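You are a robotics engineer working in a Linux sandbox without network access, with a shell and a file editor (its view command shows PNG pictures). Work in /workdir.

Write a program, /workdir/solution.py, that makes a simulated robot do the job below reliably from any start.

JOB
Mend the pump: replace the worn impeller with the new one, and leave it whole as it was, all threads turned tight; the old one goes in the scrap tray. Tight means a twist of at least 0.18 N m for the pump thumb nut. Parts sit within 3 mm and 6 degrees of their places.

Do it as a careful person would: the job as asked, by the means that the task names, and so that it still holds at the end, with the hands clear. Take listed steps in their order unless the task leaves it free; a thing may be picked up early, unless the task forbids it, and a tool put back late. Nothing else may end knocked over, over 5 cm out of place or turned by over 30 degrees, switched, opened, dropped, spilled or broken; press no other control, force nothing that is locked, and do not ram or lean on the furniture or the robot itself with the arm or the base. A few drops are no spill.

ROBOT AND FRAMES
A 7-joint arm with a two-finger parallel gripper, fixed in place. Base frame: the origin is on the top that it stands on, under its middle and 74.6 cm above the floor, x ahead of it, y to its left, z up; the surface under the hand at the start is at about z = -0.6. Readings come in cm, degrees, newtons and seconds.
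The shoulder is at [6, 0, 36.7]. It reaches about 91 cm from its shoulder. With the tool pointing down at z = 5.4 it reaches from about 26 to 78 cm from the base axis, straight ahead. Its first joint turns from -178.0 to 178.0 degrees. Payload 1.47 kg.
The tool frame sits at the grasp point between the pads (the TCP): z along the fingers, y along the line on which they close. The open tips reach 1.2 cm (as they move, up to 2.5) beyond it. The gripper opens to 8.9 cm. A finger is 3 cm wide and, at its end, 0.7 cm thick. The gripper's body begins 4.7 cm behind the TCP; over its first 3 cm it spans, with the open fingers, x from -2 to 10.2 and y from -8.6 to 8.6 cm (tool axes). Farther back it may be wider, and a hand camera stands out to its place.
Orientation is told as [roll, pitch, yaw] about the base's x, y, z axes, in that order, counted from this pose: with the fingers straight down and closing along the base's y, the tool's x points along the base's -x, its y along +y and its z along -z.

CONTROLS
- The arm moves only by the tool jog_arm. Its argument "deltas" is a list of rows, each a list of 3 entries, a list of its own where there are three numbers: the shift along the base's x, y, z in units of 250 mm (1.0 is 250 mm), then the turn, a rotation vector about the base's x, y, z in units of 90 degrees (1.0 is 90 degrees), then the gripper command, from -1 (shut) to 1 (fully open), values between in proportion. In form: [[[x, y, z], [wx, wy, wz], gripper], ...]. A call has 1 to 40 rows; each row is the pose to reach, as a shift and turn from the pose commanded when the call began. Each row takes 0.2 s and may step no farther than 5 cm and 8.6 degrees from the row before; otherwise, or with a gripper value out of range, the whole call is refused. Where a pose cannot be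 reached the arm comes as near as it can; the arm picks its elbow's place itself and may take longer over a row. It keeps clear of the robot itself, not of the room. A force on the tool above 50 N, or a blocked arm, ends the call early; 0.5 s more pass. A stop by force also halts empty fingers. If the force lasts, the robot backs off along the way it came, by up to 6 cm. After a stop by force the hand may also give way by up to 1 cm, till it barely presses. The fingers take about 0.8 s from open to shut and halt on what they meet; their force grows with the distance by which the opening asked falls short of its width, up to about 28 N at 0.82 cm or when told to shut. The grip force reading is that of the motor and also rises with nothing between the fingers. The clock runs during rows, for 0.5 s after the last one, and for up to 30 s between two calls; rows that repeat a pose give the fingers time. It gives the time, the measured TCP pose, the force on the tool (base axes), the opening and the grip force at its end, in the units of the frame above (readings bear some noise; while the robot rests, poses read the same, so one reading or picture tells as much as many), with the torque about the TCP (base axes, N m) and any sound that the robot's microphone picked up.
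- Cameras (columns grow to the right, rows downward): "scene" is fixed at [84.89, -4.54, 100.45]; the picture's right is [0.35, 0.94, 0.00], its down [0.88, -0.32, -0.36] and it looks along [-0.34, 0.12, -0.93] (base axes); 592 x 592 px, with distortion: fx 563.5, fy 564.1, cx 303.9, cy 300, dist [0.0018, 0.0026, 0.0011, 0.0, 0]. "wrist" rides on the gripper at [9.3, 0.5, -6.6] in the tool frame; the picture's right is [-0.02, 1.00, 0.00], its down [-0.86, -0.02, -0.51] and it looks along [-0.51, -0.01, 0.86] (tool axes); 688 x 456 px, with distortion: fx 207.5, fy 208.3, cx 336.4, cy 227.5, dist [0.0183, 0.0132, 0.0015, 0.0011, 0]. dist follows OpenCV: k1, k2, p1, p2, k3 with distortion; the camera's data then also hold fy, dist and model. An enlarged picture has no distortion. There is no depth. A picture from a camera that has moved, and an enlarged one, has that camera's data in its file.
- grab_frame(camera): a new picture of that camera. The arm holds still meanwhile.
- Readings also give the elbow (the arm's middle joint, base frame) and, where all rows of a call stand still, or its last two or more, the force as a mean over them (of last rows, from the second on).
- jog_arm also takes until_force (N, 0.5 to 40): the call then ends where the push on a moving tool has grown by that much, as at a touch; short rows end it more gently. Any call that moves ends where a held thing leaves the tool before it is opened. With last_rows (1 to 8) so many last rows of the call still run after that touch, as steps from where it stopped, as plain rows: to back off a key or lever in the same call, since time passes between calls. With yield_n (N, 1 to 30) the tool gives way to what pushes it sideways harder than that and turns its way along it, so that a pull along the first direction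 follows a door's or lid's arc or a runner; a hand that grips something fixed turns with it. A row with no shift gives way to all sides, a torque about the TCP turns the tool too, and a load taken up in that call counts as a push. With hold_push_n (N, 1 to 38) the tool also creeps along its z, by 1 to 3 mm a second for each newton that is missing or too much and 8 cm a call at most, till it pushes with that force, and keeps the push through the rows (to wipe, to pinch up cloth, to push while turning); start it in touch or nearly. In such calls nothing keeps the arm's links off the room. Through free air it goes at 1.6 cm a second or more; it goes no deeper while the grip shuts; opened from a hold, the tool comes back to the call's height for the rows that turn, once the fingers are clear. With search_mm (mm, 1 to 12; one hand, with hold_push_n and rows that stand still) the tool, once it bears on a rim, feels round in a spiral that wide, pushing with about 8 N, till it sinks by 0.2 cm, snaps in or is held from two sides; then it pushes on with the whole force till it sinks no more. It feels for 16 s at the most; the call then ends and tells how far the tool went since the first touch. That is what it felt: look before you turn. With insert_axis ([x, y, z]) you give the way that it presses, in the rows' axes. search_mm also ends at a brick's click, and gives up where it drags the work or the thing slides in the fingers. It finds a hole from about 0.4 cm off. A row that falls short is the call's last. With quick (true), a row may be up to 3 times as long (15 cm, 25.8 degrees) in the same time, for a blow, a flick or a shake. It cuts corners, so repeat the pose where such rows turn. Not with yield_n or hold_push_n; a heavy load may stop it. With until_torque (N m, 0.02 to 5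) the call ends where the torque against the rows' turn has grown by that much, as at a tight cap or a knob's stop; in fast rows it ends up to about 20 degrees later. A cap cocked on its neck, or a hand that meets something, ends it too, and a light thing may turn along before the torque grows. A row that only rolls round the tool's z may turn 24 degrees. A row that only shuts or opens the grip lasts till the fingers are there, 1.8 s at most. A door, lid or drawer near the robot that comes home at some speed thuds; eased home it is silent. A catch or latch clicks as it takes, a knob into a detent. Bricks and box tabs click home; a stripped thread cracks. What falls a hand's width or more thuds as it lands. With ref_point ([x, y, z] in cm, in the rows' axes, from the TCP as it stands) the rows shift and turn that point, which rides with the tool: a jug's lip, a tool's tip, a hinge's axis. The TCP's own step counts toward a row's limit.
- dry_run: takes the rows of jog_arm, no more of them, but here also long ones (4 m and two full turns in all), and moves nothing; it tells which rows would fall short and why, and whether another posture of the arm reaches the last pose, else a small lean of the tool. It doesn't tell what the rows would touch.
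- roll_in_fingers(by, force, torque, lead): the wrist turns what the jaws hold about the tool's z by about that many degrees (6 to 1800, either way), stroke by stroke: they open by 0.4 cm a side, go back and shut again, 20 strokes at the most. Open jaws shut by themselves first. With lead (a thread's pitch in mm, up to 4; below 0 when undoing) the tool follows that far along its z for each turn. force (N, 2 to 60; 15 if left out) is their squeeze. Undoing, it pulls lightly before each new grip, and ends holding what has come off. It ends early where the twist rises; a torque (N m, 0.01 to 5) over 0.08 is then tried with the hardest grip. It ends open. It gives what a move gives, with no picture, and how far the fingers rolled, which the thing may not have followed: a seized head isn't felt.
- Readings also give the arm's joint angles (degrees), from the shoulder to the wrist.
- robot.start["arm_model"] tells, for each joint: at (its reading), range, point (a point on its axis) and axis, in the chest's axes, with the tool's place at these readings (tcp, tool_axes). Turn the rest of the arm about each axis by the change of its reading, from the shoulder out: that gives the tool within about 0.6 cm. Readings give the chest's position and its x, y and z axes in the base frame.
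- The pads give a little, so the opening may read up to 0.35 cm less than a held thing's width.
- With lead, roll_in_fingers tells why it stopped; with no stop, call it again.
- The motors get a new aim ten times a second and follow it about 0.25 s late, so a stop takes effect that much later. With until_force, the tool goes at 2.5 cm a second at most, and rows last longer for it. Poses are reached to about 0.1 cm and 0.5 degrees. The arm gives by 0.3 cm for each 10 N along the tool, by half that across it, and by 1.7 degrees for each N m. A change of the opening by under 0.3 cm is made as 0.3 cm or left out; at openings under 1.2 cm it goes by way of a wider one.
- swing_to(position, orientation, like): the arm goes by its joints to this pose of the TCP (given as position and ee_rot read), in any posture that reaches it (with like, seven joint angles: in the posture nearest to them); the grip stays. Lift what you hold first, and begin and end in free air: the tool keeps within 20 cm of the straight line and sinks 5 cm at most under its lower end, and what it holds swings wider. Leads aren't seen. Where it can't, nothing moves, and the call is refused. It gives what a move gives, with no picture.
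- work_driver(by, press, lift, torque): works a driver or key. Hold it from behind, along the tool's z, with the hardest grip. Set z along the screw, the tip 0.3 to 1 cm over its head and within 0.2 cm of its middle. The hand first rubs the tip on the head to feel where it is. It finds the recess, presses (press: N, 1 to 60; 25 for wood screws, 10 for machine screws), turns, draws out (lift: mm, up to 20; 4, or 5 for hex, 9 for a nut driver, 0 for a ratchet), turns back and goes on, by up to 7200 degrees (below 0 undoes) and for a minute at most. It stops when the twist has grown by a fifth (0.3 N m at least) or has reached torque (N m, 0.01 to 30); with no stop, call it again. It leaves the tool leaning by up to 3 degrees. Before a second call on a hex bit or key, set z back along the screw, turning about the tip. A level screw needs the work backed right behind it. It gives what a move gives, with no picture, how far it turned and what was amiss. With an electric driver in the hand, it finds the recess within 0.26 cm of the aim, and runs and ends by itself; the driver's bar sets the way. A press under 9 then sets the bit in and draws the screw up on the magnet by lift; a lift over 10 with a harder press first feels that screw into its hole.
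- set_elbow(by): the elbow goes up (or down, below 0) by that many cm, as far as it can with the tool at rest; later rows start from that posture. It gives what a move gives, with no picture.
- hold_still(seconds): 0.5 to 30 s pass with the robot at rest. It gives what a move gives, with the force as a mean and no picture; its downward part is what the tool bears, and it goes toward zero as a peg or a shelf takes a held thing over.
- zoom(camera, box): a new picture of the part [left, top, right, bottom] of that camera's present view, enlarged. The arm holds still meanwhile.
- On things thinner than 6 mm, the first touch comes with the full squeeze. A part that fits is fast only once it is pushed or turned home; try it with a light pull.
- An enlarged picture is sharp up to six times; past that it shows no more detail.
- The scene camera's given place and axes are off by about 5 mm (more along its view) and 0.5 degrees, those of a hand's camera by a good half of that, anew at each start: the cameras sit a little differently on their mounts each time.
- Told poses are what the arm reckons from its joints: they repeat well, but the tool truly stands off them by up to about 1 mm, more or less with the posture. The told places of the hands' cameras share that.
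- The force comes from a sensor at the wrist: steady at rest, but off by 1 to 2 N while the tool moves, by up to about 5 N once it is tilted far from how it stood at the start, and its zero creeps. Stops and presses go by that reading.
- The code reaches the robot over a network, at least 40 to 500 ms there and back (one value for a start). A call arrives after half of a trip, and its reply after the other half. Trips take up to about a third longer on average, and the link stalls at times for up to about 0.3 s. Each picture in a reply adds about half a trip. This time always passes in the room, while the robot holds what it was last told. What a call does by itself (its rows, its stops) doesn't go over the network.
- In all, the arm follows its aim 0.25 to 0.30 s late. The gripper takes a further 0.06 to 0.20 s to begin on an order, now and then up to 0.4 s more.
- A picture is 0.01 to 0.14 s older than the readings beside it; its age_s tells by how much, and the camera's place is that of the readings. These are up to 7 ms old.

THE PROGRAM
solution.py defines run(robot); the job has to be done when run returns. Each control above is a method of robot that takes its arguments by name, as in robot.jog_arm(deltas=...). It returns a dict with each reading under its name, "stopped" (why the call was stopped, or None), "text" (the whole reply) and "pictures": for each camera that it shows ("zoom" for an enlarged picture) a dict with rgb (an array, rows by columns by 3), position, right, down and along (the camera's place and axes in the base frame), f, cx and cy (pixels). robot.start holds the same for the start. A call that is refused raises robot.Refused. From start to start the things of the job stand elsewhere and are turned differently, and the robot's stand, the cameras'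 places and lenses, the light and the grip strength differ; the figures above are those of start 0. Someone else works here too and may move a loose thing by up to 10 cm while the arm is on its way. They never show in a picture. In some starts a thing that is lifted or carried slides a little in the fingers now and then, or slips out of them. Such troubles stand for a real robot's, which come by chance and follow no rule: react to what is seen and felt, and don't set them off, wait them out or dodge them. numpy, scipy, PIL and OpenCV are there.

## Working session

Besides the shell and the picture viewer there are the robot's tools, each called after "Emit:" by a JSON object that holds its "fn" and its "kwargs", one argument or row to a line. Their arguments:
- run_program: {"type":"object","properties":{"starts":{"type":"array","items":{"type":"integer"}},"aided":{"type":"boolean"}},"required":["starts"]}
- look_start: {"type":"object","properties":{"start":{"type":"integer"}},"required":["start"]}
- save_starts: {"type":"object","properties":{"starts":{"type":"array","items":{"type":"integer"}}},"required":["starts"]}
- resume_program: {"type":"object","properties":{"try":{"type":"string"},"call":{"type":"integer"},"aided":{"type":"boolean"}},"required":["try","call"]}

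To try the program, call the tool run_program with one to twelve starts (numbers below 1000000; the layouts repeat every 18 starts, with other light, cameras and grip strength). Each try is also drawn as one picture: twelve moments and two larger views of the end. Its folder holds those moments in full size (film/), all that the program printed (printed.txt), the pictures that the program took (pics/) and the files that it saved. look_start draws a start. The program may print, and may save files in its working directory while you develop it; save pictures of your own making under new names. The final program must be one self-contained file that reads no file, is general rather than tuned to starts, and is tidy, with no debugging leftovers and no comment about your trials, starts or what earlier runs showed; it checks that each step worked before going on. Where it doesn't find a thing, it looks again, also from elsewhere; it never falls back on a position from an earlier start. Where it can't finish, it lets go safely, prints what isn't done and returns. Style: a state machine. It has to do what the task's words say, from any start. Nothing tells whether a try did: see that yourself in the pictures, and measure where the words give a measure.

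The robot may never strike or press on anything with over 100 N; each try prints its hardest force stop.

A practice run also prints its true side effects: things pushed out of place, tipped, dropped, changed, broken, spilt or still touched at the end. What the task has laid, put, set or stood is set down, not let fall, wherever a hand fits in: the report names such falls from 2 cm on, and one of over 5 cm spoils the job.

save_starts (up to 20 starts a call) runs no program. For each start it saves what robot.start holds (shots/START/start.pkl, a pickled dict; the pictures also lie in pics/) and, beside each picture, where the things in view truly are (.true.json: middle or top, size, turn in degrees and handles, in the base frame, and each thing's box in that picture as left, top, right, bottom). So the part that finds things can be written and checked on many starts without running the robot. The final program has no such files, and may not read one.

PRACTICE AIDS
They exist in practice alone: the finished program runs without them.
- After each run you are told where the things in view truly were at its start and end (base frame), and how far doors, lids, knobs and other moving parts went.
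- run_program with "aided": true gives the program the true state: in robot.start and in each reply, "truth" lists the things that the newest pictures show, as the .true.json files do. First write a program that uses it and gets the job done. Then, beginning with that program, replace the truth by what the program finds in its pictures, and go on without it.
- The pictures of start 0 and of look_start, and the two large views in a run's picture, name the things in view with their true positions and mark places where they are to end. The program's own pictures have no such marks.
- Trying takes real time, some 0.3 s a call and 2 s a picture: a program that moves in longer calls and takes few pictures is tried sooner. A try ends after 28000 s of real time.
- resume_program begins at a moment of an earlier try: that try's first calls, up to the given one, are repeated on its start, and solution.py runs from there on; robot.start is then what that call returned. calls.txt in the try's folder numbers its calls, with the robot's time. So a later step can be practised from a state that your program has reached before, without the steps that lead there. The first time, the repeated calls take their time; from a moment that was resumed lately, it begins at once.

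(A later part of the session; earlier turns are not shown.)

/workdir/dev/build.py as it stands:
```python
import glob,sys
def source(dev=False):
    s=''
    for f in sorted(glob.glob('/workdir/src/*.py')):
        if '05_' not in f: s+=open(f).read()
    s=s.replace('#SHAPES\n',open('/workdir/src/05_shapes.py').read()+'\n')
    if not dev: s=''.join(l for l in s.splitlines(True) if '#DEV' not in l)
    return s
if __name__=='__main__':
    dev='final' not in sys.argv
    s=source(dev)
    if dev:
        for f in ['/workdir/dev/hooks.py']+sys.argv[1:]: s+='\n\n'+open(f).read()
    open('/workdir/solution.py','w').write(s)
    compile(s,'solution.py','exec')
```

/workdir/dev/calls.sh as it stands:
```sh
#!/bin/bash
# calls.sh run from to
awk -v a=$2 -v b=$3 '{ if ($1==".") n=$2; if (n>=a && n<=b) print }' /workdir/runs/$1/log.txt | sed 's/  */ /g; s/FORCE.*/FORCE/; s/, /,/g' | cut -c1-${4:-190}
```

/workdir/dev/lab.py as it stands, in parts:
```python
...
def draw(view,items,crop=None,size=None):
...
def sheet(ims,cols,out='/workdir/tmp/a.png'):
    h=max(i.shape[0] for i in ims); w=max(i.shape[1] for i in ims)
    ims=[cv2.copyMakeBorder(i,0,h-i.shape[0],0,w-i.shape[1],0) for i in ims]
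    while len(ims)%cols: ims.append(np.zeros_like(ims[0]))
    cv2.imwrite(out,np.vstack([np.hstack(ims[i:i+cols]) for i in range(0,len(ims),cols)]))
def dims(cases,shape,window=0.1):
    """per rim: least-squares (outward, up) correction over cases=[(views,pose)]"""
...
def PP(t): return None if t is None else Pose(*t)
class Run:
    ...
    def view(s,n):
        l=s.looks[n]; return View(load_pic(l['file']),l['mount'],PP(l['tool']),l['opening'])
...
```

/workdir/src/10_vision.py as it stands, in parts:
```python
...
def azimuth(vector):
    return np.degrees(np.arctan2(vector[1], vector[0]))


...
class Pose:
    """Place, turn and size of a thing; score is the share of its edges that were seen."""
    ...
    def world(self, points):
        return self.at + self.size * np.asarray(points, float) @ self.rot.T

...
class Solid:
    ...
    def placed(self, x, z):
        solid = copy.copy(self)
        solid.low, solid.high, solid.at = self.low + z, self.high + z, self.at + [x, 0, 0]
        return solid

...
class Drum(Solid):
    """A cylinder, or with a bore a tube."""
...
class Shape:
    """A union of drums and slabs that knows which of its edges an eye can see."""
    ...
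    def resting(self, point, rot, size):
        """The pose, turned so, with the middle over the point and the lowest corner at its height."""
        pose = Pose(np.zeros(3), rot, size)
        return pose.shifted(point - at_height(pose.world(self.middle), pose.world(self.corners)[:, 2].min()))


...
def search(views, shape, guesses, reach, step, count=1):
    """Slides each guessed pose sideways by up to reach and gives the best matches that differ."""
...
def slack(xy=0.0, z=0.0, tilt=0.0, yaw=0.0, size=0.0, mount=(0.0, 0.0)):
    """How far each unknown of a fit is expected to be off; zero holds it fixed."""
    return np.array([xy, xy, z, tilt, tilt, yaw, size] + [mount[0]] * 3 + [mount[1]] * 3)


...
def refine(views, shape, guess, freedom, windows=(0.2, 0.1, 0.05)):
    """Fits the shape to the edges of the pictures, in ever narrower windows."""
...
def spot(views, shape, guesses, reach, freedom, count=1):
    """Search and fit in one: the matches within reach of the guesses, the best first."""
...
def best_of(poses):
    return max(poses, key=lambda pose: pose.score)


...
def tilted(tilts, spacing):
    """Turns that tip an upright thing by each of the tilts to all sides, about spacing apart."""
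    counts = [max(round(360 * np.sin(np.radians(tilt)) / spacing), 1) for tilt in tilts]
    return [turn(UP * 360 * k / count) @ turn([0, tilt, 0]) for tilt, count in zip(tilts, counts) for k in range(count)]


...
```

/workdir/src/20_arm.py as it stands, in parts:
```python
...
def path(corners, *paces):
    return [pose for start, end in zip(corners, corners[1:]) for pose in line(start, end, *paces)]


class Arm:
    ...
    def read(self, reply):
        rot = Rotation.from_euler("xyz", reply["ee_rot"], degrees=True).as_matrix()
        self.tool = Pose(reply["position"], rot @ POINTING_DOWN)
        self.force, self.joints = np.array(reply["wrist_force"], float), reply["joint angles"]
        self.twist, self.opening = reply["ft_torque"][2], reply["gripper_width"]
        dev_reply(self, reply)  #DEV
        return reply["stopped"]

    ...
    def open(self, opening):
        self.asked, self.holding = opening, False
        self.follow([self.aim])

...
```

View /workdir/tmp/a.png

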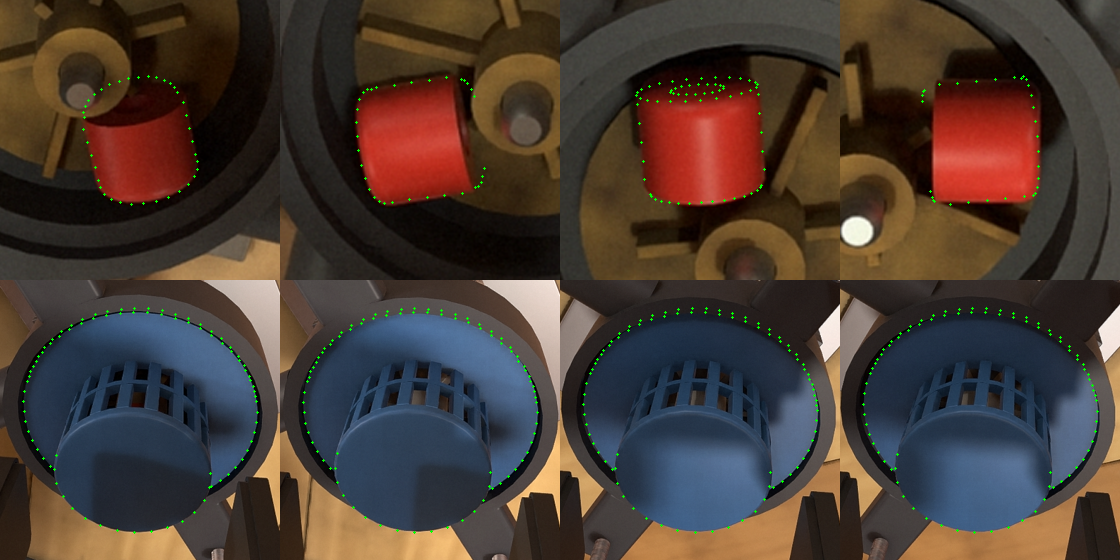

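```bash
cd /workdir && cat > tmp/v10.py <<'E'
exec(open('/workdir/dev/lab.py').read())
R=Run('017_start9'); f=[f for f in R.fits if f['n']==209 and f['tag']=='examine'][0]
for r,n in (('017_start9',186),('017_start12',192),('017_start12',209),('017_start12',657)):
    l=Run(r).looks[n]; print([(t['centre'][2],t['size']) for t in l['truth'] if t['name'] in('shaft cap','drain pump','worn impeller')],l['pump'][0][2],l['pump'][2])
p=best_of([PP(p) for p in f['fits']]); vs=[R.view(k) for k in f['ns']]; pump=PP(R.looks[209]['pump'])
for v in vs: v.screens=[(Shape(*BODY.solids,*placed(ROUND_IMPELLER,0,IMPELLER_Z)),pump)]
for h in (1.66,1.58,1.52,1.46):
  for r in (0.945,0.97):
    C=Shape(Drum(r,0,h-0.21,0.415,edges='bsh'),Drum(r-0.06,h-0.21,h-0.07,edges='r'),Drum(0.7,h-0.07,h,edges=''))
    g=[C.resting(f['point']+UP*z,rot,p.size) for z in np.arange(0,1.2,0.43) for rot in tilted(np.arange(0,181,22.5),22.5)]
    q=sorted([refine(vs,C,x,slack(xy=.5,z=.5,tilt=15),np.geomspace(.22,.05,5)) for x in search(vs,C,g,3.6,0.087,8)],key=lambda q:-q.score)
    print(h,r,[(round(float(x.score),2),int(x.tilt),int(azimuth(x.rot[:,2]))) for x in q[:4]])
    if h==1.52 and r==0.945: dims([(vs,q[0])],C)
E
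python3 tmp/v10.py; grep -E 'FIT.*cap|gap' runs/017_start12/log.txt | sed 's/  */ /g' | cut -c1-130; dev/calls.sh 017_start12 630 657 | sed 's/ J \[.*//; s/\] \[[^]]*\] F/] F/' | cut -c1-110
```

```text
[(4.7, [15.0, 12.6, 10.0]), (9.5, [1.9, 1.9, 1.6]), (7.6, [5.6, 5.6, 2.0])] -0.24669305800551466 0.9608182403887626
[(4.4, [16.0, 13.4, 10.6]), (9.6, [2.0, 2.0, 1.7]), (7.6, [5.9, 5.9, 2.2])] -0.809320044670053 1.0255073112685877
[(4.4, [16.0, 13.4, 10.6]), (0.0, [2.0, 2.0, 1.7])] -0.809320044670053 1.0255073112685877
[(4.4, [16.0, 13.4, 10.6]), (9.6, [2.0, 2.0, 1.7])] -0.809320044670061 1.0255073112685877
1.66 0.945 [(0.38, 69, -30), (0.38, 81, -118), (0.33, 64, 54), (0.33, 68, 145)]
1.66 0.97 [(0.56, 87, 59), (0.42, 81, -120), (0.4, 69, -31), (0.33, 68, 146)]
1.58 0.945 [(0.52, 82, 58), (0.39, 79, -120), (0.38, 69, -30), (0.35, 36, 67)]
1.58 0.97 [(0.39, 79, -118), (0.37, 69, -30), (0.36, 64, 61), (0.32, 48, 141)]
1.52 0.945 [(0.42, 80, 59), (0.36, 78, -119), (0.33, 56, 70), (0.32, 5, -106)]
rim p0 [0.945 0.    0.   ] n [1. 0.] N 53 d_out,d_z [0.022 0.002] inl 0.68
rim p0 [0.415 0.    0.   ] n [-1. -0.] N 15 d_out,d_z [-0.017 -0.061] inl 0.67
1.52 0.97 [(0.48, 81, 59), (0.38, 79, -118), (0.32, 59, 64), (0.32, 69, -31)]
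1.46 0.945 [(0.41, 82, 58), (0.35, 71, -118), (0.31, 60, 59), (0.3, 41, 149)]
1.46 0.97 [(0.45, 80, 58), (0.36, 78, -119), (0.34, 56, 74), (0.32, 44, -170)]
 FIT 192 shaft cap seated score 0.92 [45.16 3.79 9.65] yaw 32.2 tilt 0.0 d(tool) [ 0.01 -0. 0.03] TRUE [45.1, 3.8, 9.6] 32.0 0
 FIT 209 shaft cap lying score 0.63 [57.12 14.8 0.04] yaw 60.1 tilt 0.0 d(tool) [-0.01 -0. -0. ] TRUE [57.1, 14.8, 0.0] 60.0 0
offer gap -0.114
push gap -0.254
 FIT 623 shaft cap lying score 0.95 [57.16 14.82 0.04] yaw 60.1 tilt 0.0 d(tool) [0.05 0. 0.01] TRUE [57.1, 14.8, 0.0] 60.0 0
 FIT 627 shaft cap held score 1.00 [57.02 14.76 -0.13] yaw 60.1 tilt 0.1 d(tool) [-0.16 -0.01 0.17] TRUE [57.1, 14.8, 0.0] 60.0 0
 FIT 627 shaft cap free score 1.00 [57.01 14.75 -0.14] yaw 60.1 tilt 1.1 d(tool) [-0.16 -0.02 0.18] TRUE [57.1, 14.8, 0.0] 60.0 0
 FIT 630 shaft cap held score 1.00 [44.9 3.78 12.4 ] yaw 31.8 tilt 0.3 d(tool) [-0. -0.01 -0.01] TRUE [45.0, 3.8, 12.5] 31.0 0
 FIT 630 shaft cap free score 1.00 [44.88 3.78 12.39] yaw 31.8 tilt 2.3 d(tool) [-0.01 -0.03 0. ] TRUE [45.0, 3.8, 12.5] 31.0 0
offer gap -0.049
push gap -0.139
press gap -0.065
 FIT 657 shaft cap seated score 0.93 [44.87 3.77 9.69] yaw 31.6 tilt 0.0 d(tool) [ 0.02 -0. -0.01] TRUE [44.8, 3.8, 9.6] 31.0 0
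offer gap -0.121
offer gap -0.116
offer gap -0.166
offer gap -0.016
offer gap 0.56
offer gap 0.421
 . 631 1201.8 arrive<move [44.94,3.74,13.08] F [0.2,-0.2,-0.2] T -0.02 w 1.95
 . 632 1204.1 feel<offer [44.91,3.74,12.28] F [-0.3,-0.2,-0.5] T -0.01 w 1.95 stopped in row 9: FORCE
 . 633 1205.1 strain<feel [44.92,3.73,11.96] F [0.5,-0.3,-0.5] T -0.01 w 1.95
 . 634 1206.4 feel<offer [44.9,3.74,11.71] F [-0.1,-0.4,0.4] T -0.01 w 1.95 stopped in row 4: FORCE
 . 635 1207.4 strain<feel [44.91,3.74,11.69] F [-3.0,-0.6,7.8] T -0.01 w 1.95
 . 636 1208.3 strain<feel [44.91,3.74,11.68] F [-5.3,-0.8,13.0] T 0.0 w 1.95
offer gap -0.049
STATE push_on shaft cap call 636 t 1208.3
 . 637 1209.1 feel<push_on [44.91,3.74,11.68] F [-6.6,-1.1,15.5] T -0.01 w 1.95
 . 638 1210.1 strain<feel [44.89,3.74,11.67] F [-4.2,-1.0,15.6] T -0.01 w 1.95
 . 639 1211.1 strain<feel [44.87,3.74,11.6] F [-4.2,0.7,16.9] T -0.01 w 1.95 heard: snap
 . 640 1212.0 strain<feel [44.87,3.74,11.59] F [-4.0,-0.1,19.3] T 0.01 w 1.95
push gap -0.139
 . 641 1213.2 ease<push_on [44.88,3.74,11.6] F [-0.5,-0.2,0.1] T 0.02 w 1.95
 . 642 1214.2 open<release [44.89,3.74,11.59] F [0.2,-0.2,-0.5] T -0.01 w 2.91
STATE press_cap shaft cap call 642 t 1214.2
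 . 643 1215.2 arrive<move [44.84,3.76,14.44] F [-0.1,-0.2,-0.4] T -0.01 w 2.91
 . 644 1216.5 open<press_cap [44.85,3.76,14.43] F [0.2,-0.2,-0.5] T -0.01 w 0.0
 . 645 1217.5 arrive<move [44.87,3.73,14.09] F [0.3,-0.4,-0.4] T -0.01 w 0.0
 . 646 1220.2 feel<press_cap [44.93,3.74,12.93] F [-0.2,-0.4,0.3] T -0.02 w 0.0 stopped in row 11: FORCE
 . 647 1221.2 strain<feel [44.93,3.74,12.92] F [-1.5,-1.3,6.6] T -0.02 w 0.0
 . 648 1222.2 strain<feel [44.94,3.74,12.91] F [-5.4,-0.4,16.0] T -0.02 w 0.0
 . 649 1223.1 strain<feel [44.94,3.74,12.91] F [-6.9,-1.3,22.7] T -0.01 w 0.0
 . 650 1224.1 strain<feel [44.93,3.74,12.9] F [-7.2,-1.6,30.5] T -0.01 w 0.0
 . 651 1225.1 strain<feel [44.92,3.74,12.9] F [-8.2,-1.0,36.3] T -0.02 w 0.0
 . 652 1226.0 strain<feel [44.9,3.74,12.9] F [-5.7,-1.0,36.7] T 0.0 w 0.0
 . 653 1227.0 strain<feel [44.88,3.73,12.89] F [-4.3,-0.3,37.3] T -0.01 w 0.0
 . 654 1228.0 strain<feel [44.88,3.74,12.89] F [-3.1,-1.1,38.7] T 0.0 w 0.0
press gap -0.065
STATE check_seat shaft cap call 654 t 1228.0
 . 655 1229.1 arrive<move [43.85,3.65,14.43] F [0.1,-0.3,-0.4] T -0.01 w 0.0
 FIT 656 pump near score 0.80 [44.85 3.77 -0.81] yaw 31.6 tilt 0.0 d(tool) [ 0.01 -0.02 -0. ] TRUE [44.4,4.4,4
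 FIT 657 shaft cap seated score 0.93 [44.87 3.77 9.69] yaw 31.6 tilt 0.0 d(tool) [ 0.02 -0. -0.01] TRUE [44.8,
STATE choose shaft cap call 657 t 1229.1
STATE fetch strainer call 657 t 1229.1
```

```bash
cd /workdir && cat > tmp/v11.py <<'E'
exec(open('/workdir/dev/lab.py').read())
import os
cases=[]
for d in sorted(glob.glob('/workdir/runs/01[237]_start*')):
    try: R=Run(os.path.basename(d))
    except Exception as e: continue
    fs=R.fits
    for i,f in enumerate(fs):
        if f['tag']=='shaft cap held' and fs[i-1]['tag']=='shaft cap lying': cases.append((R.view(f['n']),PP(fs[i-1]['pose'])))
print(len(cases))
def cap(r,f): return Shape(Drum(r,0,1.66-f,0.415,edges='bsh'),Drum(r-0.293*f,1.66-f,1.66-0.293*f,edges='r'),Drum(r-1.15*f,1.66-0.293*f,1.66,edges=''))
for r,f in ((0.97,0.25),(0.97,0.32),(0.97,0.4),(0.985,0.32),(0.985,0.4)):
    C=cap(r,f); o=[]
    for v,p in cases:
        q=spot([v],C,[p],0.8,slack(xy=.2,z=.2))[0]; o.append([*((q.at-p.at)@v.tool.rot)[::2],q.score])
    print(r,f,np.round(o,2).tolist())
R=Run('017_start9'); f=[f for f in R.fits if f['n']==209 and f['tag']=='examine'][0]; vs=[R.view(k) for k in f['ns']]; pump=PP(R.looks[209]['pump'])
for v in vs: v.screens=[(Shape(*BODY.solids,*placed(ROUND_IMPELLER,0,IMPELLER_Z)),pump)]
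for r,fl in ((0.945,0.25),(0.97,0.25),(0.97,0.32),(0.985,0.4)):
    C=cap(r,fl); t=time.time()
    ro=[x for z in np.arange(0,3.2,0.43) for x in search(vs,C,[C.resting(f['point']+UP*z,rot,pump.size) for rot in tilted(np.arange(0,181,22.5),22.5)],3.6,0.087,6)]
    q=sorted([refine(vs,C,x,slack(xy=.5,z=.5,tilt=15),np.geomspace(.22,.05,5)) for x in sorted(ro,key=lambda x:-x.score)[:20]],key=lambda q:-q.score)
    q2=[refine(vs,C,x,slack(xy=.5,z=.5,tilt=15),np.geomspace(.22,.05,5)) for x in q[:4]]
    print(r,fl,'%.0fs'%(time.time()-t),[(round(float(x.score),2),round(float(y.score),2),int(y.tilt),int(azimuth(y.rot[:,2]))) for x,y in zip(q,q2)])
E
python3 tmp/v11.py
```

```text
1
0.97 0.25 [[-0.29, 0.28, 0.99]]
0.97 0.32 [[-0.18, 0.15, 0.92]]
0.97 0.4 [[-0.06, 0.01, 0.91]]
0.985 0.32 [[-0.28, 0.24, 0.96]]
0.985 0.4 [[-0.14, 0.09, 0.92]]
0.945 0.25 10s [(0.39, 0.39, 81, -118), (0.39, 0.38, 69, -31), (0.38, 0.36, 94, -122), (0.37, 0.37, 69, -31)]
0.97 0.25 9s [(0.58, 0.58, 87, 59), (0.43, 0.42, 81, -120), (0.4, 0.4, 69, -30), (0.35, 0.38, 76, 58)]
0.97 0.32 9s [(0.41, 0.41, 71, -120), (0.4, 0.4, 70, -31), (0.38, 0.39, 69, -30), (0.36, 0.37, 38, 58)]
0.985 0.4 10s [(0.57, 0.57, 83, 59), (0.37, 0.39, 71, -119), (0.36, 0.36, 38, 59), (0.36, 0.36, 69, -30)]
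```

```bash
cd /workdir && cat > tmp/v12.py <<'E'
exec(open('/workdir/dev/lab.py').read())
def cap(r,f): return Shape(Drum(r,0,1.66-f,0.415,edges='bsh'),Drum(r-0.293*f,1.66-f,1.66-0.293*f,edges='r'),Drum(r-1.15*f,1.66-0.293*f,1.66,edges=''))
R=Run('017_start9'); f=[f for f in R.fits if f['n']==209 and f['tag']=='examine'][0]; vs=[R.view(k) for k in f['ns']]; pump=PP(R.looks[209]['pump'])
for v in vs: v.screens=[(Shape(*BODY.solids,*placed(ROUND_IMPELLER,0,IMPELLER_Z)),pump)]
S=lambda q:[(round(float(y.score),2),int(y.tilt),int(azimuth(y.rot[:,2]))) for y in sorted(q,key=lambda q:-q.score)[:3]]
ims=[]
for r,fl in ((0.945,0.25),(0.97,0.25),(0.97,0.32),(0.97,0.4)):
    C=cap(r,fl); t=time.time(); rf=lambda x:refine(vs,C,x,slack(xy=.5,z=.5,tilt=15),np.geomspace(.22,.05,5))
    b=best_of(map(rf,search(vs,C,[C.resting(f['point']+UP*z,rot,pump.size) for z in np.arange(0,3.2,0.43) for rot in tilted(np.arange(0,181,22.5),22.5)],3.6,0.087,8)))
    m=b.world(C.middle); t=time.time()
    ro=search(vs,C,[Pose(m+UP*z-pump.size*rot@C.middle,rot,pump.size) for z in (-.4,-.2,0,.2,.4) for rot in tilted(np.arange(0,181,15),15)],0.5,0.06,8)
    print(r,fl,m,S(ro),S(map(rf,ro)),'%.0fs'%(time.time()-t)); t=time.time()
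    q=[rf(Pose(m-pump.size*rot@C.middle,rot,pump.size)) for rot in tilted(np.arange(0,181,22.5),22.5)]
    print('   multi',S(q),'%.0fs'%(time.time()-t))
    if fl in(0.4,): ims+=[draw(v,[(C,best_of(q+list(map(rf,ro))))],crop=1.3,size=280) for v in vs]
R=Run('017_start12'); C=cap(.97,.4)
for n,tag in ((627,'shaft cap held'),(209,'shaft cap lying'),(623,'shaft cap lying'),(657,'shaft cap seated')):
    f=[f for f in R.fits if f['n']==n and f['tag']==tag][0]; v=R.view(n); q=spot([v],C,[PP(f['before'])],0.8,slack(xy=.2,z=.2 if n in(627,657) else .01))[0]; print(tag,q.score,q.at-f['before'][0]); ims.append(draw(v,[(C,q)],crop=1.3,size=280))
sheet(ims,4)
E
python3 tmp/v12.py
```

```text
0.945 0.25 [41.222  4.012  7.808] [(0.43, 89, -120), (0.43, 89, 59), (0.4, 0, 0)] [(0.55, 87, 59), (0.39, 82, -118), (0.36, 73, -31)] 3s
   multi [(0.56, 87, 59), (0.54, 87, 59), (0.43, 91, -120)] 5s
0.97 0.25 [41.219  4.014  7.764] [(0.41, 89, -120), (0.41, 89, 59), (0.37, 0, 0)] [(0.58, 87, 59), (0.45, 91, -120), (0.36, 87, -29)] 3s
   multi [(0.58, 87, 59), (0.57, 87, 59), (0.44, 91, -121)] 6s
0.97 0.32 [41.147  3.917  7.962] [(0.41, 0, 0), (0.4, 75, -125), (0.38, 89, 59)] [(0.54, 87, 59), (0.41, 71, -120), (0.33, 44, -37)] 3s
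   multi [(0.39, 89, 54), (0.39, 79, -118), (0.39, 70, -31)] 6s
0.97 0.4 [41.333  4.212  7.818] [(0.41, 45, 148), (0.4, 89, -120), (0.4, 0, 0)] [(0.59, 83, 59), (0.45, 89, -120), (0.36, 37, 61)] 3s
   multi [(0.6, 83, 59), (0.59, 83, 59), (0.58, 83, 59)] 5s
shaft cap held 0.918942 [-0.042 -0.029 -0.005]
shaft cap lying 0.74222237 [-0.072  0.092 -0.001]
shaft cap lying 0.89118254 [-0.007  0.002 -0.   ]
shaft cap seated 0.84628916 [-0.038  0.005 -0.017]
```

View /workdir/tmp/a.png

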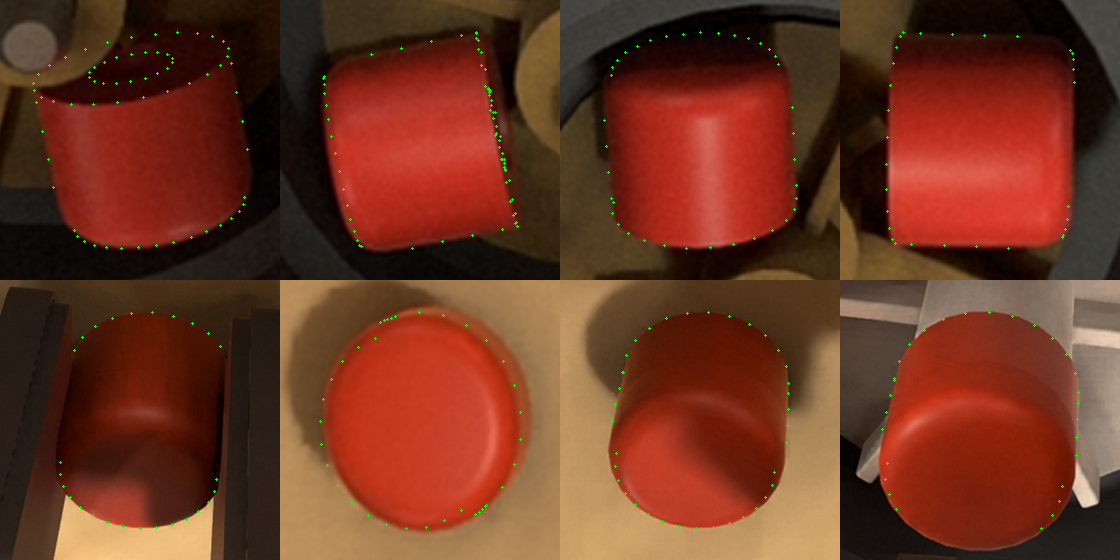

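```bash
cd /workdir && wc -l src/*.py && cat src/00_head.py src/05_shapes.py
```

```text
   21 src/00_head.py
   40 src/05_shapes.py
  478 src/10_vision.py
  285 src/20_arm.py
  228 src/25_bench.py
  599 src/30_job.py
 1651 total
"""Replaces the worn impeller of the drain pump.

Things are found by fitting their outlines to the edges in the pictures. The class Job is the
state machine. Lengths are in cm, angles in degrees, forces in N and torques in N m.
"""
import copy
import itertools
from collections import Counter
from contextlib import suppress
from types import SimpleNamespace

import cv2
import numpy as np
from numpy.lib.stride_tricks import sliding_window_view
from scipy.optimize import least_squares
from scipy.spatial.transform import Rotation

HINT = 0.29           # the share of a thing's edges that is worth a closer look
SEEN = 0.42           # the share of a thing's edges that a picture has to show
SURE = 0.62           # and the share that leaves no doubt
PIXEL_MIDDLE = 0.5
# Nominal measures. The size factor that the pump's parts share is fitted from the pictures.
STUD_X, PIN_TOP, THREAD_PITCH, THREAD_LENGTH = 6.72, 10.36, 0.1, 0.56
IMPELLER_Z, CAP_Z, STRAINER_Z, RIM_Z, NUT_Z = 7.27, 9.40, 8.67, 9.16, 9.66
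BOARD_HEIGHT, TRAY_FLOOR = 0.76, 0.4


def pin(x, radius, flat, low):
    return [Drum(radius, low, PIN_TOP - 0.2, at=(x, 0), edges="s"),
            Drum(flat, PIN_TOP - 0.2, PIN_TOP, at=(x, 0), edges="t")]


def placed(shape, x, z):
    return [solid.placed(x, z) for solid in shape.solids]


def flank(side):
    """An ear with its stud, and the room that the outlet pipe may take."""
    return [Slab(1.75, 1.06, 8.3, RIM_Z, at=(6.05 * side, 0), edges=""), *pin(STUD_X * side, 0.29, 0.19, RIM_Z),
            Slab(0.95, 1.9, 6.8, 8.7, at=(2.1 * side, 5.6 * side), edges="")]


BODY = Shape(Slab(7.68, 5.75, 0.0, 0.6, edges="t"), Slab(3.2, 3.2, 0.6, 6.6, edges=""),
             Drum(4.42, 6.6, 7.1, edges=""), Drum(4.4, 7.1, STRAINER_Z, 3.9, edges=""),
             Drum(3.93, 7.1, STRAINER_Z, 3.45, edges="th"), Drum(4.42, STRAINER_Z, RIM_Z, 3.93, edges="th"),
             *pin(0, 0.39, 0.24, 7.1), *flank(1), *flank(-1))
ROUND_IMPELLER = Shape(Drum(2.88, 0.0, 0.27, 0.415, edges="tbh"), Drum(0.87, 0.27, 2.11, 0.415, edges="tsh"))
IMPELLER = Shape(*ROUND_IMPELLER.solids,
                 *(Slab(1.0, 0.105, 0.27, 0.93, yaw=a, at=1.75 * heading(a), edges="t") for a in range(0, 360, 60)))
SWEPT_IMPELLER = Shape(*ROUND_IMPELLER.solids, Drum(2.75, 0.27, 0.93, edges=""))
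CAP = Shape(Drum(0.945, 0.0, 1.45, 0.415, edges="bsh"), Drum(0.885, 1.45, 1.59, edges="r"), Drum(0.7, 1.59, 1.66, edges=""))
STRAINER = Shape(Drum(3.8, 0.0, 0.29, edges="tb"), Drum(2.18, 0.29, 3.07, edges="r"))
ROUND_COVER = Shape(Drum(4.43, 0.0, 0.4, edges="t"), Drum(2.78, 0.4, 3.33), Drum(1.39, 3.33, 6.03, 1.035, edges="th"))
COVER = Shape(*ROUND_COVER.solids, Slab(7.8, 1.06, 0.0, 0.4),
              *(Drum(0.38, 0.39, 0.43, at=(x, 0), edges="t") for x in (STUD_X, -STUD_X)))
NUT = Shape(Drum(0.77, 0.0, 0.48, 0.31), Drum(1.32, 0.48, 1.73, 0.31))
TRAY = Shape(Slab(6.9, 5.4, 0.0, 2.9, wall=0.45, edges="t"))
SHUT_PUMP = Shape(*BODY.solids, *placed(COVER, 0, RIM_Z), *placed(NUT, STUD_X, NUT_Z), *placed(NUT, -STUD_X, NUT_Z))
# The nuts may sit short of tight, so they take no part in the calibration.
SHUT_PUMP_BUT_NUTS = Shape(*BODY.solids, *placed(COVER, 0, RIM_Z),
                           *(Drum(1.4, NUT_Z, NUT_Z + 1.9, at=(x, 0), edges="") for x in (STUD_X, -STUD_X)))
```

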